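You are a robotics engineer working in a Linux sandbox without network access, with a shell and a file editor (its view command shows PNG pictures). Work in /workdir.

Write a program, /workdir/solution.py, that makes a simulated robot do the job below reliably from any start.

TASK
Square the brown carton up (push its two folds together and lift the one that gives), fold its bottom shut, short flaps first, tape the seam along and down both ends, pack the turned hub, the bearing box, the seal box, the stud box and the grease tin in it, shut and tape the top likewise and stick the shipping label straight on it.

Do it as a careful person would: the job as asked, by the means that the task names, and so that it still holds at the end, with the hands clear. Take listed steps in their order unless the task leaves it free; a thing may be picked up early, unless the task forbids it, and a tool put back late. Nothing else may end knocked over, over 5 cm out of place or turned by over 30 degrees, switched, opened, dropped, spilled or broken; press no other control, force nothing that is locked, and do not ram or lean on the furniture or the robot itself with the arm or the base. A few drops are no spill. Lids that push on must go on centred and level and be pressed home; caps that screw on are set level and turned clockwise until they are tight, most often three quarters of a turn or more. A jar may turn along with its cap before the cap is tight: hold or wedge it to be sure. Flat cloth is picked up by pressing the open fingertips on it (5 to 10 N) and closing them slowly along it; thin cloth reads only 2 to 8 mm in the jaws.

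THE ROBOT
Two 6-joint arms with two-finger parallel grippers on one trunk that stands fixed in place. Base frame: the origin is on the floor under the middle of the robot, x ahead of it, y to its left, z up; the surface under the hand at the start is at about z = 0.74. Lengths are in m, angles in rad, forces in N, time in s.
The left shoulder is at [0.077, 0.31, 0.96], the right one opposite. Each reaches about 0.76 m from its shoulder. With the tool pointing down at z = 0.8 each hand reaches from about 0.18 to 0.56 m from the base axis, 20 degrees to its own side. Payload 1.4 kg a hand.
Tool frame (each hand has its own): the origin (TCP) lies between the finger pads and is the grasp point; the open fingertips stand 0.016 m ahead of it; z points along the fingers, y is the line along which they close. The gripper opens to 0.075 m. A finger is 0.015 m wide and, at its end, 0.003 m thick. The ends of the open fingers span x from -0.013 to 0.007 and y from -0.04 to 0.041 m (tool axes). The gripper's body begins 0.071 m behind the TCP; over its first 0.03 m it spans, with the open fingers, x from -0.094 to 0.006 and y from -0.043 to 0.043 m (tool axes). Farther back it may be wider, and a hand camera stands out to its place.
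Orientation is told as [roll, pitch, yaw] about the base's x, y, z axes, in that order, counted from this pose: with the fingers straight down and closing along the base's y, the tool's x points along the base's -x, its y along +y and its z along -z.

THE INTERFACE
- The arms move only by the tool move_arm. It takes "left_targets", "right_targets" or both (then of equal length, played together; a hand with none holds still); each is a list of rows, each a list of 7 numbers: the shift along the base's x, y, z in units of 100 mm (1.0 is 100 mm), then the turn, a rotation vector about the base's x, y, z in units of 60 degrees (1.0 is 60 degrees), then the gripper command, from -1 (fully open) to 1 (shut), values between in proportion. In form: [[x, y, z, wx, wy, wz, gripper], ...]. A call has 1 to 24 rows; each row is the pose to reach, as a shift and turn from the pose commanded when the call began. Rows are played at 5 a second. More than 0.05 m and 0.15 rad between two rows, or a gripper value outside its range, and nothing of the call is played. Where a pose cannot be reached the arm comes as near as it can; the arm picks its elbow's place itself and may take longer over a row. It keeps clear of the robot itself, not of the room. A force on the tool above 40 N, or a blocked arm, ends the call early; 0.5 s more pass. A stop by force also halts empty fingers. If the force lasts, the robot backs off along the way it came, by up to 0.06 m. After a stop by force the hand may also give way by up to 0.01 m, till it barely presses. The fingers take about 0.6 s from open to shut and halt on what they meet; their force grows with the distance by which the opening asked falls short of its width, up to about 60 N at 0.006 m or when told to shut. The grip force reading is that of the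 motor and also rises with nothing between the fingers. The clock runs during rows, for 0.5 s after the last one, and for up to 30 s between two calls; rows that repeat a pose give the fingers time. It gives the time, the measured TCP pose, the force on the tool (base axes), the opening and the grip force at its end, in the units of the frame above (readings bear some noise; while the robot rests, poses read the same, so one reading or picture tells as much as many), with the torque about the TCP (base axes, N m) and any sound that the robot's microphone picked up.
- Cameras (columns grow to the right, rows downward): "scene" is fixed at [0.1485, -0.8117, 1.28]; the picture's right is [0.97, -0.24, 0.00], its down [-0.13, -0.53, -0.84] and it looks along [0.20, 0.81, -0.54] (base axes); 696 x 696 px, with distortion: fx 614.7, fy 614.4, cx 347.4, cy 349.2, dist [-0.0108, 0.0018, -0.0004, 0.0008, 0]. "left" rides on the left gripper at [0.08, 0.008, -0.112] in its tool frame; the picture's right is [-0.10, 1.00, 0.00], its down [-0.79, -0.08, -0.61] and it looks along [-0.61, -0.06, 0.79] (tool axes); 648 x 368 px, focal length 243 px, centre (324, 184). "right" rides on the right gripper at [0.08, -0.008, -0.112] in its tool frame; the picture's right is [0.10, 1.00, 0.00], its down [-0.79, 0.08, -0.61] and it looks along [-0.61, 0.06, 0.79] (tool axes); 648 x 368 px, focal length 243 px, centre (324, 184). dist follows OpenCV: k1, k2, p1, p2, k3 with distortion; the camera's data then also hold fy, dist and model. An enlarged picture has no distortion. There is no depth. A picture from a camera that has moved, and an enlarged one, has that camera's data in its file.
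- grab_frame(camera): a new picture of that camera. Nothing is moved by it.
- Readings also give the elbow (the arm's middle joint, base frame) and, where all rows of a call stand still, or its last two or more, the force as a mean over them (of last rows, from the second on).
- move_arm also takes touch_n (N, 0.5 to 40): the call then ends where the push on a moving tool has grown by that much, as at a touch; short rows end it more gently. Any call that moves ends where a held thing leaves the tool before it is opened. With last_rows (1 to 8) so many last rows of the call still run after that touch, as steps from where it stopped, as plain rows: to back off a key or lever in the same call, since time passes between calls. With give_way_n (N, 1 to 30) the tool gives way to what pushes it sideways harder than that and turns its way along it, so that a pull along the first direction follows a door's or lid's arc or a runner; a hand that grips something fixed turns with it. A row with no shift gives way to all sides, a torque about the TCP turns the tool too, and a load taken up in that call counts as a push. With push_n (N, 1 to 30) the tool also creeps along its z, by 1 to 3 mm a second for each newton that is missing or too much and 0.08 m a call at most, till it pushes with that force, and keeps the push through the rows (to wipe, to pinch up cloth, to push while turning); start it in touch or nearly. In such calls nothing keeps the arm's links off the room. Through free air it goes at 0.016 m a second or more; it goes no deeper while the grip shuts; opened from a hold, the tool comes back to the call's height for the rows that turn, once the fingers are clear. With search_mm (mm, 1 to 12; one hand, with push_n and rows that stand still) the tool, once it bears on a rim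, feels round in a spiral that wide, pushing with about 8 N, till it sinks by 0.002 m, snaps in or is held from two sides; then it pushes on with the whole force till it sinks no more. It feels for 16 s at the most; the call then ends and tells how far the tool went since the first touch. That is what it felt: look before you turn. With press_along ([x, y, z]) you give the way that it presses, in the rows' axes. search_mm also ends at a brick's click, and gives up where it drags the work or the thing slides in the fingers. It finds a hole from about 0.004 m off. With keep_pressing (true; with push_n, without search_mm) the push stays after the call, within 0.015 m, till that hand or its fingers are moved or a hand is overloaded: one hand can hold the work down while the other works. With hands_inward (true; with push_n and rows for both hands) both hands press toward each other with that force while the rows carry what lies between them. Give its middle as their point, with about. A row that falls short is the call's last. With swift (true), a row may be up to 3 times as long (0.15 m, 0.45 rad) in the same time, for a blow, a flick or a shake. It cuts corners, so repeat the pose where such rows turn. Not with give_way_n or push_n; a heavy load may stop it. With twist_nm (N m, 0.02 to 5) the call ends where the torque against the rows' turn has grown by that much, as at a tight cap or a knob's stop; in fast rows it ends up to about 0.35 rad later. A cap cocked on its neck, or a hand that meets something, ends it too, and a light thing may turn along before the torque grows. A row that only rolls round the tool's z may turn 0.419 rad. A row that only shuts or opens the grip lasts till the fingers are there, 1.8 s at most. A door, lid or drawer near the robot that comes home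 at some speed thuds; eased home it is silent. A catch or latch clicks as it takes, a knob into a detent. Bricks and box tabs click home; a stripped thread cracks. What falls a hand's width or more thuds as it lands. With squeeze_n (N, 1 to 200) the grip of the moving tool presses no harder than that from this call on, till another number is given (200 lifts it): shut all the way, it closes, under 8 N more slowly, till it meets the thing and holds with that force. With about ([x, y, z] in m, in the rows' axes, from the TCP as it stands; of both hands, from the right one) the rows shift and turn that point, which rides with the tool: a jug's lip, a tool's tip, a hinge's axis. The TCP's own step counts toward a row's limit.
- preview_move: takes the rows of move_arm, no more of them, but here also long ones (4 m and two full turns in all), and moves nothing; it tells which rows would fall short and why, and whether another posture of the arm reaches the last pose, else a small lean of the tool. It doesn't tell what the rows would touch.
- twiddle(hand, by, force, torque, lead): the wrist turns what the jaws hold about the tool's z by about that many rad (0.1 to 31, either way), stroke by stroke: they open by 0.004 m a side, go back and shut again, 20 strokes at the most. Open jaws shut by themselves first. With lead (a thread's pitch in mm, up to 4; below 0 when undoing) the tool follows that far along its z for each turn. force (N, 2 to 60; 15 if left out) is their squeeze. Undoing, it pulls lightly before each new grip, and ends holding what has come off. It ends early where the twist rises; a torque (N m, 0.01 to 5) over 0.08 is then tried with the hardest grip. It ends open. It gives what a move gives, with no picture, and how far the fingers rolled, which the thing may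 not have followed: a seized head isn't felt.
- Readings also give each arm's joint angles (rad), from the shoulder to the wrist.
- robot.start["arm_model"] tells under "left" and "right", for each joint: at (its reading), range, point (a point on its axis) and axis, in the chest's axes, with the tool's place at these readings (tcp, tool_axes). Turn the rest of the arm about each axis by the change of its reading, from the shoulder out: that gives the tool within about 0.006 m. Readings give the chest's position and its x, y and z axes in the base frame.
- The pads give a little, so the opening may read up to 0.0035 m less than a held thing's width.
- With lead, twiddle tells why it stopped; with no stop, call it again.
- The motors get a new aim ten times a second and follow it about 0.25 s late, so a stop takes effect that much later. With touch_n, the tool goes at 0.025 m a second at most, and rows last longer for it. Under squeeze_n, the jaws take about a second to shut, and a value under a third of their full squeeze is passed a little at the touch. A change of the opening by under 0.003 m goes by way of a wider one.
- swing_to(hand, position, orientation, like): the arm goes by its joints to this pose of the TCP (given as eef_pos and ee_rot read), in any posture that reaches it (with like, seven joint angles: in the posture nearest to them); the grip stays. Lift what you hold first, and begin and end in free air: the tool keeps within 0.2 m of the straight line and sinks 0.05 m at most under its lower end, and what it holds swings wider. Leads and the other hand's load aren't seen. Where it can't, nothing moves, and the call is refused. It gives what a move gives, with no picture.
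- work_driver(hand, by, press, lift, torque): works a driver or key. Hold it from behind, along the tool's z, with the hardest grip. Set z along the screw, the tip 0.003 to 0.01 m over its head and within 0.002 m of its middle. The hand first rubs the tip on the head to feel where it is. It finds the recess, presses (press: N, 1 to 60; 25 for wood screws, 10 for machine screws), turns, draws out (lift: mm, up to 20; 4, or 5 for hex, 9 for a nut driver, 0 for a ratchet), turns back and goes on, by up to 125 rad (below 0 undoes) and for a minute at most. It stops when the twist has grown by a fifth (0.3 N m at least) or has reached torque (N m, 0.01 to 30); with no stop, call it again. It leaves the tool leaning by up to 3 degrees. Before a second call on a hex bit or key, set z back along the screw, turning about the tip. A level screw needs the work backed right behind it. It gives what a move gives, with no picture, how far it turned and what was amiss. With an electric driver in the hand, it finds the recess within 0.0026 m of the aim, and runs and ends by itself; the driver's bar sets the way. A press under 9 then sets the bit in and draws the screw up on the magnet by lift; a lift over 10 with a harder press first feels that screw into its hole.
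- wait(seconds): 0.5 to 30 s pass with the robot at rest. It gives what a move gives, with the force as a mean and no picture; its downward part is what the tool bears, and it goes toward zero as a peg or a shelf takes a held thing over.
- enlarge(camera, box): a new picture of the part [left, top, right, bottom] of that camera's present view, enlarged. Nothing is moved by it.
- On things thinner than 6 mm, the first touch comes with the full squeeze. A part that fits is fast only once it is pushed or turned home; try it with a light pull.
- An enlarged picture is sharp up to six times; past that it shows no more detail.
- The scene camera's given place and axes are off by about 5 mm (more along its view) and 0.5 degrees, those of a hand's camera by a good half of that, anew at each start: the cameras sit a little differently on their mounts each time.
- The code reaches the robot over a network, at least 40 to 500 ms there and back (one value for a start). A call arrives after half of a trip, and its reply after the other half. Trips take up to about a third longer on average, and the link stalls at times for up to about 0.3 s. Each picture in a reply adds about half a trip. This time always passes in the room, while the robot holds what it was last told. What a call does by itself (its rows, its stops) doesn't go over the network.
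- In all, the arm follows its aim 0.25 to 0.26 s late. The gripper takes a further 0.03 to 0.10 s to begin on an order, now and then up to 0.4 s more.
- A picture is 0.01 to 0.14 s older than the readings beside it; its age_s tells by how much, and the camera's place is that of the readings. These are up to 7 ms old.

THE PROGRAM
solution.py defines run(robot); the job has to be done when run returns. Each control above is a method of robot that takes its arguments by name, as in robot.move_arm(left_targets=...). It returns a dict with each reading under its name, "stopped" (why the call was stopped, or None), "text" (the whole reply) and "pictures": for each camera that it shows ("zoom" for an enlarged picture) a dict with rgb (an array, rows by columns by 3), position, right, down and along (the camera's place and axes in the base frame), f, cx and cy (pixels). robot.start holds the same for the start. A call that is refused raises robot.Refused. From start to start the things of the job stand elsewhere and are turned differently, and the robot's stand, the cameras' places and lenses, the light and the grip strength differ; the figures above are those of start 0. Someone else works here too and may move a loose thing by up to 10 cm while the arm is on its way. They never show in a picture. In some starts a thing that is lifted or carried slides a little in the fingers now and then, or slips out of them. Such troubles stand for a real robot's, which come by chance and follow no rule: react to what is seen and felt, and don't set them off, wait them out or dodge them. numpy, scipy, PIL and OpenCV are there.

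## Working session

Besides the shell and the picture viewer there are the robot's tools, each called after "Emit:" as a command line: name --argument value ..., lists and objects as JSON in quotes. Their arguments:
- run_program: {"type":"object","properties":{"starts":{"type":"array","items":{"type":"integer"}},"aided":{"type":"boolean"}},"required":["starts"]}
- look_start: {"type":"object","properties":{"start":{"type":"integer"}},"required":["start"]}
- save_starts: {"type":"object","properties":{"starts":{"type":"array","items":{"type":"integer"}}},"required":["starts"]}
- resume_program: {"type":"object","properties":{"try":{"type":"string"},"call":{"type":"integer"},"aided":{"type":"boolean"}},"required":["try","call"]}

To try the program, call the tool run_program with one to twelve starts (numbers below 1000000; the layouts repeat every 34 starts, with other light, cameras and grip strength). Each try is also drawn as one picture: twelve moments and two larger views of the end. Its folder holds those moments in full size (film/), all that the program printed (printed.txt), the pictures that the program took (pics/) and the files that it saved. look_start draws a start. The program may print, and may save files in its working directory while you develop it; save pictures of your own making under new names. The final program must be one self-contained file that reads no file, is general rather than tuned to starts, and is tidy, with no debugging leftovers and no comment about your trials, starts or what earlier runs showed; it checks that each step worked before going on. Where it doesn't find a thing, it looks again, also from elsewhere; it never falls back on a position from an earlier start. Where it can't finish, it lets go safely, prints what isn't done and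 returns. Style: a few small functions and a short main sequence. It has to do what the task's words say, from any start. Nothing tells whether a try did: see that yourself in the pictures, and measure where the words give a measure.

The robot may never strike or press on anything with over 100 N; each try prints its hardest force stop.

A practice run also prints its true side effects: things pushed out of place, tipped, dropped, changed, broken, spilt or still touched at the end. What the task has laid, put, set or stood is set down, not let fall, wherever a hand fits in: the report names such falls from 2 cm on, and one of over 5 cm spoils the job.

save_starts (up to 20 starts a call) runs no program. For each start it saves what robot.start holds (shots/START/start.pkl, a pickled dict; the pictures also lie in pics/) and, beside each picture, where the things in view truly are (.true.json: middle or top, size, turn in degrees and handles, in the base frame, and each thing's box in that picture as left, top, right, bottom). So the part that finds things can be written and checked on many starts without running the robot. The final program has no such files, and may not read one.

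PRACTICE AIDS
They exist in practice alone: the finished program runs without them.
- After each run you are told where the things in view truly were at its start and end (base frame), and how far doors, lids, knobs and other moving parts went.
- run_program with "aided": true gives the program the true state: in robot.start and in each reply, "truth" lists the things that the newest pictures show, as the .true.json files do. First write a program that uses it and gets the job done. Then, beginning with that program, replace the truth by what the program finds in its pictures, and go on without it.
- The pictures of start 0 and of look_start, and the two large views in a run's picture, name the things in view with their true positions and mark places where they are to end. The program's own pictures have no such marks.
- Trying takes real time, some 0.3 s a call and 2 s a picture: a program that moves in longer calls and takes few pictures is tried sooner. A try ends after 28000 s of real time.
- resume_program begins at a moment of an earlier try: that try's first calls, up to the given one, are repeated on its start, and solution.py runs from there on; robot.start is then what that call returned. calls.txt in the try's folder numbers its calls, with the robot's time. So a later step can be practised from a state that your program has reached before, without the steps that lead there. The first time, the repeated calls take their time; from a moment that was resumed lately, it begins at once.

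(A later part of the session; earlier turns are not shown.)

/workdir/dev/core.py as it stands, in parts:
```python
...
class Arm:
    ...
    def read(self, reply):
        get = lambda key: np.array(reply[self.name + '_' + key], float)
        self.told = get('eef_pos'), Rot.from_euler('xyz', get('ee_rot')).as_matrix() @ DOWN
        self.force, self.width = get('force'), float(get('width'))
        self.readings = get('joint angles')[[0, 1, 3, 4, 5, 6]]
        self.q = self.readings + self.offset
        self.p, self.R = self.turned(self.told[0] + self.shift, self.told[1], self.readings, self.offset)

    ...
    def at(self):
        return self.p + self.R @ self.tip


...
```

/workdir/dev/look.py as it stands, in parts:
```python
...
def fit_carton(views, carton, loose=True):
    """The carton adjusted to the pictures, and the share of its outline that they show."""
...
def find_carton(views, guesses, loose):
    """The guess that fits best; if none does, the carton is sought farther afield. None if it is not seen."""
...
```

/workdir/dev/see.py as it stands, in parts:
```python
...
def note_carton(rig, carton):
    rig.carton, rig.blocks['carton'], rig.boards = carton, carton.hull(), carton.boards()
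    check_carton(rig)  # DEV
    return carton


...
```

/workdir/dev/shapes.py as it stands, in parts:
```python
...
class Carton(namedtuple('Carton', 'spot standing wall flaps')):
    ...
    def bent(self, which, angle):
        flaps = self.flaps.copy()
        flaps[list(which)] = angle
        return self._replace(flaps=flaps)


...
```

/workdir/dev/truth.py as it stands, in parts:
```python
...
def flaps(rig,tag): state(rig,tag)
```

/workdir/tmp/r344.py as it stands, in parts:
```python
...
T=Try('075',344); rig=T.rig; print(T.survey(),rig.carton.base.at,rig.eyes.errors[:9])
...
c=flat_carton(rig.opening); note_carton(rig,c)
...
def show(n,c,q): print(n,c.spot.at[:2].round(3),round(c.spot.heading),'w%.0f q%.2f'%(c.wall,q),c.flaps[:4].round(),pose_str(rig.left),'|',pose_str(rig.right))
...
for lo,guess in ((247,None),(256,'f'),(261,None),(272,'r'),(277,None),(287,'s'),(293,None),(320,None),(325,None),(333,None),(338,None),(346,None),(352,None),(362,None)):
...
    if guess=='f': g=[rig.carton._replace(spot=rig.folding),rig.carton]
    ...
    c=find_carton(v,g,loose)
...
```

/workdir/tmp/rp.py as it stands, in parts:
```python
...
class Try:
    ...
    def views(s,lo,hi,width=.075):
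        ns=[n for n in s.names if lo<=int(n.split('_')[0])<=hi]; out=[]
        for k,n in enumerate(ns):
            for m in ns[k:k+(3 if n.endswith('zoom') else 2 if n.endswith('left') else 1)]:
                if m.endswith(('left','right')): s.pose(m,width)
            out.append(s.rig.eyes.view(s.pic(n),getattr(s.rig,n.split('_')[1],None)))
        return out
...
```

View /workdir/tmp/m.png

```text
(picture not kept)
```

```bash
cd /workdir; python3 - <<'EOF'
import glob,re
for f in sorted(glob.glob('runs/06[4-9]*/trace.txt')+glob.glob('runs/07*/trace.txt')):
    step=''; o=[]; pin=''
    for l in open(f):
        if l.startswith('====='): step=l.split()[1]
        if l.startswith('hook'): pin=l.strip()
        if step in('square','stand') and l.startswith(('## ','shot')):
            o+=[m for m in re.findall(r'\b([lrfb]bf)=(-?\d+)',l)]
    if o: print(f[5:17],pin,{k:(min(int(v) for n,v in o if n==k),max(int(v) for n,v in o if n==k)) for k in {n for n,_ in o}})
EOF
python3 - <<'EOF'
s=open('/workdir/tmp/r344.py').read()
s=s.replace("v=T.views(lo,lo+2,0.0); g=[rig.carton]","v=T.views(lo,lo+2,0.06 if lo in(261,272,293) or lo>=325 else 0.0); g=[rig.carton]")
s=s.replace("    if c is None: print(lo,'none'); c=find_carton(T.views(lo+3,lo+24),g,loose) if lo==293 else rig.carton\n","    if c is None: print(lo,'none'); c=(find_carton(T.views(lo+3,lo+24),g,loose) if lo==293 else None) or g[0]\n")
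s=s.replace("    note_carton(rig,c); show(lo,c,fit_carton(v,c,False)[1])","    note_carton(rig,c); show(lo,c,fit_carton(v,c,False)[1]); c2,q2=fit_carton(v,c.bent([3],35),True); print('      alt w%.0f q%.2f'%(c2.wall,q2),c2.spot.at[:2],round(c2.spot.heading),c2.flaps[:4].round())")
open('/workdir/tmp/r344.py','w').write(s)
EOF
OMP_NUM_THREADS=1 python3 tmp/r344.py | sed -n '/----/,$p' | cut -c1-190
```

```text
064_start179 hook 23.0 pin 30.0 -66.0 0.04 0.02 {'lbf': (31, 58), 'fbf': (-4, -4), 'bbf': (-31, -11)}
064_start188 hook 38.0 pin 38.0 -46.0 0 0.08 {'rbf': (4, 4)}
064_start193 hook 23.0 pin 34.0 -15.0 0.02 0.07 {'rbf': (2, 2)}
065_start204 hook 38.0 pin 30.0 -16.0 0 -0.0 {'lbf': (2, 2)}
065_start212 hook 23.0 pin 38.0 -37.0 0 0.08 {'lbf': (4, 4)}
068_start238 hook 38.0 pin 30.0 -17.0 0 -0.04 {'lbf': (3, 3)}
068_start240 hook 38.0 pin 38.0 -37.0 0 0.07 {'lbf': (4, 4)}
072_start282 hook 23.0 pin 34.0 -28.0 0.04 0.07 {'fbf': (4, 4)}
072_start288 hook 38.0 pin 34.0 -19.0 0 0.08 {'lbf': (4, 4)}
072_start290 hook 38.0 pin 38.0 -53.0 0.02 0.08 {'lbf': (2, 2)}
072_start294 hook 38.0 pin 42.0 -60.0 0.02 -0.04 {'lbf': (4, 6)}
072_start299 hook 23.0 pin 38.0 -14.0 0 0.08 {'lbf': (3, 4)}
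074_start310 hook 38.0 pin 38.0 -55.0 0 0.01 {'lbf': (2, 2)}
074_start315 hook 23.0 pin 30.0 -67.0 0.02 0.01 {'lbf': (-4, 23), 'fbf': (-3, -3), 'bbf': (-29, -13)}
074_start329 hook 28.0 pin 38.0 -8.0 0.02 -0.02 {'lbf': (2, 2)}
----
carton q 0.62
221 [ 0.484 -0.278] -112 w80 q0.00 [-3.  1.  1.  0.] left at [0.379 0.2   1.06 ] lean 30 head -15 | right at [ 0.36  -0.49   1.062] lean 30 head -32
247 [ 0.486 -0.27 ] -114 w84 q0.54 [-3.  0.  1.  0.] left at [ 0.538 -0.143  0.803] lean 50 head -53 | right at [ 0.433 -0.409  0.833] lean 60 head 66
      alt w84 q0.61 [ 0.485 -0.27 ] -113 [-2.  0.  0. 34.]
256 [ 0.384 -0.203] -85 w89 q0.52 [-2. -1.  1.  0.] left at [ 0.356 -0.07   0.798] lean 49 head -53 | right at [ 0.384 -0.348  0.83 ] lean 60 head 67
      alt w90 q0.47 [ 0.384 -0.202] -86 [-3. -2.  1. 35.]
261 [ 0.378 -0.204] -84 w88 q0.52 [-1. -1.  1.  1.] left at [ 0.371 -0.066  0.811] lean 67 head -57 | right at [ 0.402 -0.343  0.828] lean 50 head 80
      alt w86 q0.49 [ 0.375 -0.206] -84 [ 0. -3.  1. 34.]
272 [ 0.364 -0.215] -83 w89 q0.53 [-1. -1.  1.  1.] left at [ 0.347 -0.074  0.858] lean 65 head -111 | right at [ 0.393 -0.346  0.865] lean 50 head 80
      alt w89 q0.51 [ 0.364 -0.215] -83 [ -1. -11. -13.  29.]
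277 [ 0.377 -0.212] -77 w81 q0.69 [ -3.  47. -14.  29.] left at [ 0.354 -0.062  1.004] lean 35 head -84 | right at [ 0.392 -0.368  1.007] lean 35 head 65
      alt w81 q0.69 [ 0.377 -0.212] -77 [ -2.  46. -14.  29.]
287 [ 0.397 -0.116] -90 w101 q0.46 [ -5.   8. -14.   5.] left at [ 0.365 -0.133  1.008] lean 35 head -76 | right at [ 0.406 -0.288  1.002] lean 34 head 79
      alt w102 q0.51 [ 0.397 -0.117] -89 [-14.   5.  -5.  35.]
293 none
293 [ 0.364 -0.121] -71 w83 q0.57 [ -5.   2. -14.   8.] left at [0.378 0.2   1.062] lean 30 head -15 | right at [ 0.361 -0.491  1.06 ] lean 30 head -32
      alt w81 q0.58 [ 0.362 -0.121] -71 [ -5.  -3. -11.  36.]
320 [ 0.366 -0.12 ] -71 w82 q0.60 [  1.  64. -12.  45.] left at [0.378 0.2   1.062] lean 30 head -15 | right at [ 0.361 -0.491  1.061] lean 30 head -32
      alt w82 q0.60 [ 0.365 -0.12 ] -70 [  2.  65. -12.  37.]
325 [ 0.365 -0.12 ] -71 w82 q0.55 [ -2.  -1. -10.   0.] left at [0.312 0.009 0.864] lean 65 head -69 | right at [ 0.43  -0.249  0.865] lean 60 head 72
      alt w82 q0.60 [ 0.365 -0.12 ] -71 [ -2.  -2. -10.  37.]
333 [ 0.41  -0.204] -67 w74 q0.57 [-8. 47. -4. 30.] left at [ 0.345 -0.073  0.86 ] lean 65 head -85 | right at [ 0.396 -0.347  0.865] lean 61 head 73
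      alt w74 q0.58 [ 0.411 -0.204] -65 [-11.  46.  -4.  29.]
338 [ 0.411 -0.206] -64 w73 q0.64 [-6. 47. -4. 29.] left at [ 0.355 -0.076  0.865] lean 65 head -66 | right at [ 0.468 -0.334  0.865] lean 60 head 74
      alt w74 q0.63 [ 0.41  -0.206] -64 [-5. 54. -8. 29.]
346 [ 0.414 -0.205] -65 w73 q0.59 [-7. 47. -4. 30.] left at [ 0.339 -0.075  0.858] lean 64 head -85 | right at [ 0.402 -0.346  0.863] lean 60 head 74
      alt w73 q0.56 [ 0.414 -0.204] -65 [-8. 48. -2. 31.]
352 [ 0.415 -0.204] -63 w72 q0.64 [-2. -7. -9. 26.] left at [ 0.333 -0.085  0.863] lean 65 head -63 | right at [ 0.496 -0.329  0.864] lean 60 head 76
      alt w72 q0.64 [ 0.415 -0.204] -63 [-2. -7. -9. 27.]
362 [ 0.411 -0.205] -66 w75 q0.52 [-3. -8. -9. 26.] left at [ 0.339 -0.074  0.858] lean 65 head -85 | right at [ 0.401 -0.346  0.864] lean 60 head 76
      alt w74 q0.56 [ 0.413 -0.205] -65 [-7. -3. -8. 30.]
```

```bash
cd /workdir; wc -l dev/*.py solution.py; cat fin.sh; cat dev/goods.py
```

```text
   425 dev/box.py
   288 dev/core.py
    94 dev/dbg.py
     5 dev/dev_run.py
     8 dev/e.py
    15 dev/e1.py
    13 dev/e2.py
    55 dev/e3.py
    19 dev/e_cal.py
    14 dev/e_jam.py
    37 dev/e_long.py
    22 dev/e_prev.py
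    24 dev/e_short.py
     6 dev/e_sq.py
    17 dev/e_survey.py
     8 dev/exp1.py
   244 dev/eyes.py
    11 dev/final_run.py
   312 dev/goods.py
    19 dev/ik.py
    96 dev/label.py
   162 dev/look.py
    47 dev/main.py
    91 dev/plan.py
   221 dev/rig.py
   152 dev/see.py
   103 dev/shapes.py
    74 dev/st.py
   268 dev/tape.py
    50 dev/truth.py
    18 dev/util.py
  2490 solution.py
  5408 total
#!/bin/bash
# final build
cd /workdir; python3 tmp/build.py && python3 -m py_compile solution.py; python3 tmp/undef.py | grep -v "unused local"; wc solution.py; date


Berth = namedtuple('Berth', 'u v z way leans tilt')
BERTHS = {'turned hub': Berth(0, -0.025, 0.003, 180, (0, 12), 0), 'bearing box': Berth(0.06, 0.006, 0.006, 0, (30,), 7),
          'seal box': Berth(-0.06, 0.006, 0.006, 180, (30,), 7), 'stud box': Berth(0, 0.037, 0.005, 180, (0, 11), 16),
          'grease tin': Berth(0.002, 0.027, 0.034, 180, (0, 16), 7)}
WEIGHTS = {'turned hub': 1.8, 'bearing box': 1.2, 'seal box': 0.7, 'stud box': 1.2, 'grease tin': 0.7}
LEANS, SKEWS = (0, 20, 35, 46, 52), (0, 15, -15)
SLIDING = ((25, 0), (38, 0), (44, 0), (52, 0), (50, -90), (50, 90), (62, -90), (62, 90))


def girth(name):
    return 0.037 if name == 'turned hub' else GOODS[name][1]


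def grip_aim(name, spot, lean, up=0.0, slack=0.03):
    """The aim for jaws that close across a good's heading. What goes to the carton's ends juts out ahead."""
    faced, back = facing(spot.heading, lean), 0.0005 * min(lean, BERTHS[name].leans[0])
    return Aim(spot(-back, 0, up + (0.0345 if name == 'turned hub' else 0.024)) + faced @ FINGERTIP, faced, jaws(girth(name) + slack))


def hover_aim(name, spot, lean):
    """The aim for a hand whose camera has the good in view."""
    return grip_aim(name, spot.moved(-0.06 * sincos(lean)[0]), lean, 0.07)


def holds(name, spot, skews=(0,)):
    """The spot with all headings at which a hand can close on the good."""
    ways = range(0, 360, 20 if name in ROUND else 180 if name == 'stud box' else 90)
    return [spot.moved(degrees=way + skew) for skew in (skews[:1] if name in ROUND else skews) for way in ways]


def beside(rig, *but):
    """The known things, the carton as its single boards."""
    return rig.others(('carton', *but)) + rig.boards


def handy(rig, arm, name, spots, lean):
    """Of these spots, the first at which an arm can easily hold a good; and that ease."""
    near, loose = beside(rig, name), beside(rig, name, 'table')

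    def eases(spot):
        low = grip_aim(name, spot, lean)
        yield from (rig.ease(arm, aim, near) for aim in (low, grip_aim(name, spot, lean, 0.07)))
        yield 10 * gap(arm.balls(arm.solve(*arm.tool(low))[0], low.grip)[-2:], loose)
        yield rig.ease(arm, hover_aim(name, spot, lean), near)
        yield rig.apart(*(low if each is arm else parked(each) for each in rig.arms)) - 0.65
    return best_of(spots, eases, 0.1)


def taking(rig, arm, name, leans, place=None):
    """The easiest hold and lean with which an arm can take a good where it stands, or at a place; and that ease."""
    def eases(way):
        yield min(handy(rig, arm, name, [way[0]], way[1])[1], 0.1) - 0.0015 * way[2]
    ways = [(spot, lean, abs(skew)) for skew in SKEWS[:1 if name in ROUND else 3] for lean in leans for spot in holds(name, place or rig.goods[name], (skew,))]
    (spot, lean, _), ease = best_of(ways, eases, 0.1)
    return spot, lean, ease


def free_spots(rig, name, favoured, taboo=()):
    """Places for a good, well apart from all else, the nearest to a favoured one first."""
    places = within(table_places(0.02), rig.low + 0.042, rig.high - (0.045, 0.05))
    blocks = rig.others((name, 'table', 'leaflet'))
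    places = [at for at in places if gap(np.r_[at, 0.058][None], blocks) > 0 and (not taboo or gap(np.r_[at, 0.046][None], taboo) > 0)]
    return [Spot(at, 0) for at in sorted(places, key=lambda at: np.linalg.norm(at[:2] - favoured))]


def approach_good(rig, arm, name, aim):
    """Bring a hand over a good and make sure that it still stands where it stood."""
    before, other = rig.goods[name], rig.arms[arm is rig.left]
    rig.arrive({other: parked(other), arm: aim}, name, lambda: np.linalg.norm(see_good(rig, name, before, arm).at - before.at) > 0.02)
    return rig.goods[name]


def take_good(rig, arm, name, spot, lean):
    now = approach_good(rig, arm, name, hover_aim(name, spot, lean))
    spot = min(holds(name, now if name not in ROUND else Spot(now.at, spot.heading), SKEWS), key=spot.off)
    for up in (0.03, 0.0):
        rig.follow({arm: [grip_aim(name, spot, lean, up)]}, speed=0.1)
        rig.settle(arm, within=0.002)
    rig.go(arm, grip=SHUT, hold=3)
    log('grip', name, arm.width)  # DEV
    if not -0.008 < arm.width - girth(name) < (0.016 if name == 'stud box' else 0.006):
        raise Upset(f'the {name} is not in the hand')
    arm.work_with(FINGERTIP, (WEIGHTS[name], np.zeros(3)), (0, 0, 0.005, 0.035))
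    rig.carried = name, spot, lean
    del rig.blocks[name]
    rig.shift(arm, 0.07 * Z, speed=0.12)
    log('grip sag', (arm.at - arm.aim.at) * 1000)  # DEV


def lower_good(rig, arm, aim, over):
    """Lower the held good by aims given for a height and a slack of the jaws; tells whether it got right down."""
    shut = lambda up: aim(up, 0)._replace(grip=SHUT)
    for up in (over, 0.012):
        rig.follow({arm: [shut(up)]}, speed=0.1)
        rig.settle(arm, within=0.002, tries=3 if up > 0.03 else 1)
    rig.follow({arm: [shut(0.004), shut(-0.003)]}, speed=0.04, hold=1)
    log('down', (arm.at - shut(0).at) * 1000)  # DEV
    return arm.at[2] < shut(0).at[2] + 0.007


def release_good(rig, arm, aim, away):
    arm.work_with(FINGERTIP)
    rig.follow({arm: [aim(0, 0)._replace(grip=SHUT)]})
    rig.follow({arm: [aim(0, 0.013)]}, hold=2)
    rig.follow({arm: [aim(0.035, 0.013), away]}, speed=0.1)


def set_down(rig, arm, place=None):
    """Set the held good down on a place; if none is given or something is in the way there, where it was taken."""
    name, taken, lean = rig.carried
    aim = lambda up, slack: grip_aim(name, spot, lean, up, slack)
    for spot in filter(None, (place, taken)):
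        rig.travel({arm: aim(0.07, 0)._replace(grip=SHUT)})
        if lower_good(rig, arm, aim, 0.04) or spot is taken:
            break
        rig.shift(arm, 0.07 * Z, speed=0.1)
    release_good(rig, arm, aim, hover_aim(name, spot, lean))
    see_good(rig, name, spot, arm)
    if place and spot is taken:
        for each in [each for each, known in rig.goods.items() if each != name and np.linalg.norm(known.at - place.at) < 0.17]:
            rig.travel({arm: hover_aim(name, place, lean)})
            see_good(rig, each, rig.goods[each].toward(place, 0.5), arm)


def sliding_aims(name, start, goal, faced):
    """The aims that slide a good: a steep fingertip drags it by its top, two also turn it, a flat one pushes it."""
    way, steep = unit(goal.at - start.at), faced[2, 2] < -0.75
    balls, hold = hand_balls(0), GOODS[name][2] * Z if steep else 0.017 * Z
    balls[:, :3] = start.at + (balls[:, :3] - FINGERTIP) @ faced.T
    while not steep and gap(balls + np.r_[hold, 0], [start.block(GOODS[name])]) < 0.008:
        hold = hold - 0.004 * way
    grip = jaws(0.034 * (abs(goal.heading - start.heading) > 20))
    aim = lambda spot, by=0, press=0, pull=0: Aim(spot.at + hold + by, spot.R @ start.R.T @ faced, grip, pull * way - steep * press * Z)
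    return [aim(start, 0.04 * Z), aim(start, 0.012 * steep * Z), aim(start, 0, 5), aim(start, 0, 5, 2), aim(goal, 0.012 * way, 5, 2),
            aim(goal, 0, 5), aim(goal, 0.003 * Z), aim(goal, 0.06 * Z)]


def slide_way(rig, name):
    """With which arm, held how, and to where a good can best be slid, straight or round a corner; and the ease."""
    spot, near, loose = rig.goods[name], beside(rig, name), beside(rig, name, 'table')

    def eases(way):
        arm, faced, stops = way
        for start, goal in zip((spot, *stops), stops):
            yield 10 * min(*(goal.at[:2] - rig.low), *(rig.high - goal.at[:2])) - 0.3
            if goal not in free:
                free[goal] = clearance([start.toward(goal, share).block(GOODS[name]) for share in (0.35, 0.7, 1)], loose)
            yield 10 * free[goal] + 0.04
            for aim in sliding_aims(name, start, goal, faced)[:5:2]:
                yield rig.ease(arm, aim, near)
                yield 10 * gap(np.r_[aim.at, 0.007][None], loose)
        if goal not in taken:
            taken[goal] = max(taking(rig, taker, name, LEANS, goal)[2] for taker in rig.arms)
        yield taken[goal]
    shifted = lambda start, far, way: Spot(start.at + far * turn(Z, way) @ X, spot.heading)
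    paths, free, taken = [(shifted(spot, far, way),) for far in (0.05, 0.08, 0.11) for way in range(90, 271, 30)], {}, {}
    paths += [(corner, shifted(corner, far, 180)) for aside in (0.06, 0.09, 0.12, 0.17, 0.22)
              for corner in (shifted(spot, aside, 90), shifted(spot, aside, -90)) for far in (0.08, 0.12)]
    ways = [(arm, facing(heading(spot.at - arm.shoulder) + off, *style), stops)
            for stops in paths for style in SLIDING for arm in rig.arms for off in (0, -25, 25)]
    turned = [shifted(spot, far, way).moved(degrees=by) for far in (0.02, 0.04) for way in range(0, 360, 45) for by in (50, -50, 70, -70)]
    ways += [(arm, facing(heading(spot.at - arm.shoulder) - 0.5 * (goal.heading - spot.heading), *style), (goal,))
             for goal in turned * (name == 'stud box') for style in SLIDING[:2] for arm in rig.arms]
    failed = lambda way: any(np.abs(way[1] - faced).max() < 0.1 and at.off(spot) < 0.015 for faced, at in rig.slides)
    (arm, faced, stops), ease = best_of([way for way in ways if not failed(way)], eases, 0.07)
    return arm, faced, stops[0], ease


def slide_good(rig, name):
    """Slide a good that no hand can close on to a better place."""
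    arm, faced, goal, ease = slide_way(rig, name)
    log('move slide', arm.name, name, goal.at, np.degrees(np.arccos(-faced[2, 2])).round(), round(ease, 2))  # DEV
    if ease < -0.06:
        raise Stuck(f'the {name} is out of reach')
    spot = approach_good(rig, arm, name, Aim(rig.goods[name](0, 0, 0.07), faced, SHUT))
    rig.slides.append((faced, spot))
    aims = sliding_aims(name, spot, goal, faced)
    for aim in aims[:2]:
        rig.follow({arm: [aim]}, speed=0.1)
        rig.settle(arm, within=0.002)
    rig.follow({arm: aims[2:3]}, speed=0.05, hold=1)
    rig.follow({arm: aims[3:5]}, speed=0.05, hold=1)
    shot(rig, 'slid', goal.at, .25)  # DEV
    rig.follow({arm: aims[5:]}, speed=0.05)
    rig.travel({arm: Aim(goal(0, 0, 0.08))})
    see_good(rig, name, goal, arm)


def move_good(rig, arm, name, targets):
    """Have an arm take a good to the first of some spots that it reaches well; tells whether it could."""
    def eases(lean):
        yield taking(rig, arm, name, [lean])[2]
        yield handy(rig, arm, name, places, lean)[1]
    places = [spot for target in targets for spot in holds(name, target)]
    lean, ease = best_of(LEANS, eases, 0.1)
    log('move', arm.name, name, lean, round(ease, 2))  # DEV
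    if ease > 0.02:
        place = handy(rig, arm, name, places, lean)[0]
        take_good(rig, arm, name, *taking(rig, arm, name, [lean])[:2])
        set_down(rig, arm, place)
    return ease > 0.02


def put_aside(rig, name, zones=()):
    return move_good(rig, rig.left, name, free_spots(rig, name, (0.36, 0.2), [*zones, *rig.zones])[:25])


def relay_spots(rig, arm, name, leans):
    """A few spots at which an arm could take a good with ease."""
    spots = []
    for free in free_spots(rig, name, (rig.low[0] + 0.08, 0.02), [rig.goods[name].block((0.001, 0.001, 0.01))]):
        way, far = heading(free.at - arm.shoulder), np.linalg.norm((free.at - arm.shoulder)[:2])
        found = [handy(rig, arm, name, [free.moved(degrees=way + by) for by in (0, 30, -30, 60, -60, 90, -90)], lean)
                 for lean in leans if far < 0.48 + 0.0033 * lean]
        spots += [spot for spot, ease in found if ease > 0.07][:1]
        if len(spots) > 7:
            break
    return spots


def clear_spot(rig, name, spot):
    """Move another good away from a spot; tells whether it could."""
    zones = [spot.block((0.13, 0.13, 0.1))]
    return any(put_aside(rig, each, zones) for each in list(rig.goods) if each != name and clearance([rig.blocks[each]], zones) < 0)


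def clear_relay(rig, name, leans):
    """Clear the place where the left hand would put a good for the right; tells whether another good was moved."""
    with rig.ignoring(GOODS):
        spots = [spot for spot in relay_spots(rig, rig.right, name, leans) if spot.at[1] > rig.carton.spot.at[1]]
    return bool(spots) and clear_spot(rig, name, spots[0])


def clear_around(rig, name):
    """Move away a good that keeps the hands from another; tells whether it could."""
    with rig.ignoring(GOODS):
        hemmed = max(taking(rig, arm, name, LEANS)[2] for arm in rig.arms) > 0.04
    return hemmed and max(taking(rig, arm, name, LEANS)[2] for arm in rig.arms) <= 0.04 and clear_spot(rig, name, rig.goods[name])


def hand_over(rig, arm, name, leans):
    """Tells whether an arm can take a good with one of these leans; if not, the good is moved toward where it can."""
    if taking(rig, arm, name, leans)[2] > 0.04:
        return True
    other = rig.arms[arm is rig.left]
    brings = lambda mover, wanted: (taking(rig, mover, name, LEANS)[2] > 0.02
                                    and move_good(rig, mover, name, relay_spots(rig, arm, name, wanted)))
    clears = lambda wanted: arm is rig.right and clear_relay(rig, name, wanted)
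    if not (brings(other, leans) or clears(leans) or brings(arm, leans) or clears(LEANS[:4]) or brings(other, LEANS[:4]) or clear_around(rig, name)):
        slide_good(rig, name)
    return False


def berth_aim(carton, name, lean, up, slack, aside=0.0):
    """The aim for a good over its berth; those at the ends are pushed up to the wall as they come down."""
    u, v, z, way, leans, tilt = BERTHS[name]
    spot = carton.spot.moved(u + aside, v, way).moved(np.interp(up, (0.004, 0.012), (0.02 * (leans[0] > 0), 0)))
    tilted = turn(carton.spot.a, tilt)
    aim = grip_aim(name, spot, lean, 0, slack)
    rise = z + up + abs(sincos(tilt)[0]) * GOODS[name][1] / 2
    return Aim(spot(0, 0, rise) + tilted @ (aim.at - spot.at), tilted @ aim.R, aim.grip)


def pack_good(rig, name):
    R, leans = rig.right, BERTHS[name].leans
    for arm in rig.arms:
        if len(arm.held) and not (arm is R and rig.carried[0] == name and rig.carried[2] in leans):
            set_down(rig, arm)
    if not len(R.held):
        until(rig, 'spread the short flaps', lambda: max(rig.carton.flaps[SHORTS]) < -22, lambda: spread(rig), 4)
        bring(rig, rig.folding)
        if not hand_over(rig, R, name, leans):
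            return
        take_good(rig, R, name, *taking(rig, R, name, leans)[:2])
    lean = rig.carried[2]
    rig.travel({R: berth_aim(rig.carton, name, lean, 0.19 - BERTHS[name].z, 0)._replace(grip=SHUT)})
    carton = see_carton(rig)
    park(rig, rig.left)
    for over, aside in ((0.15 - BERTHS[name].z, 0), (0.025, 0.009), (0.025, -0.009), (0.025, 0)):
        aim = lambda up, slack: berth_aim(carton, name, lean, up, slack, aside)
        if lower_good(rig, R, aim, over):
            break
    release_good(rig, R, aim, aim(0.18 - BERTHS[name].z, 0.013))
    del rig.goods[name]
    rig.eyes.hand(R); log('shot', last_pic(), in_box(carton))  # DEV


def pack(rig):
    for name in BERTHS:
        until(rig, f'pack the {name}', lambda: name not in rig.goods, lambda: pack_good(rig, name), 12)


def stow(rig):
    """Put the goods out of the zones in which the carton is to be worked, and within reach of the left hand."""
    L = rig.left

    def step(name):
        for arm in rig.arms:
            if len(arm.held):
                set_down(rig, arm)
        if hand_over(rig, L, name, LEANS) and not put_aside(rig, name):
            slide_good(rig, name)

    def clear(name):
        return (name in rig.blocks and clearance([rig.blocks[name]], rig.zones) > 0.002
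                and np.linalg.norm((rig.goods[name].at - L.shoulder)[:2]) < 0.665)

    for name in sorted(GOODS, key=lambda name: rig.goods[name].at[0]):
        until(rig, f'move the {name} aside', lambda: clear(name), lambda: step(name), 6)
    rig.zones = []
```

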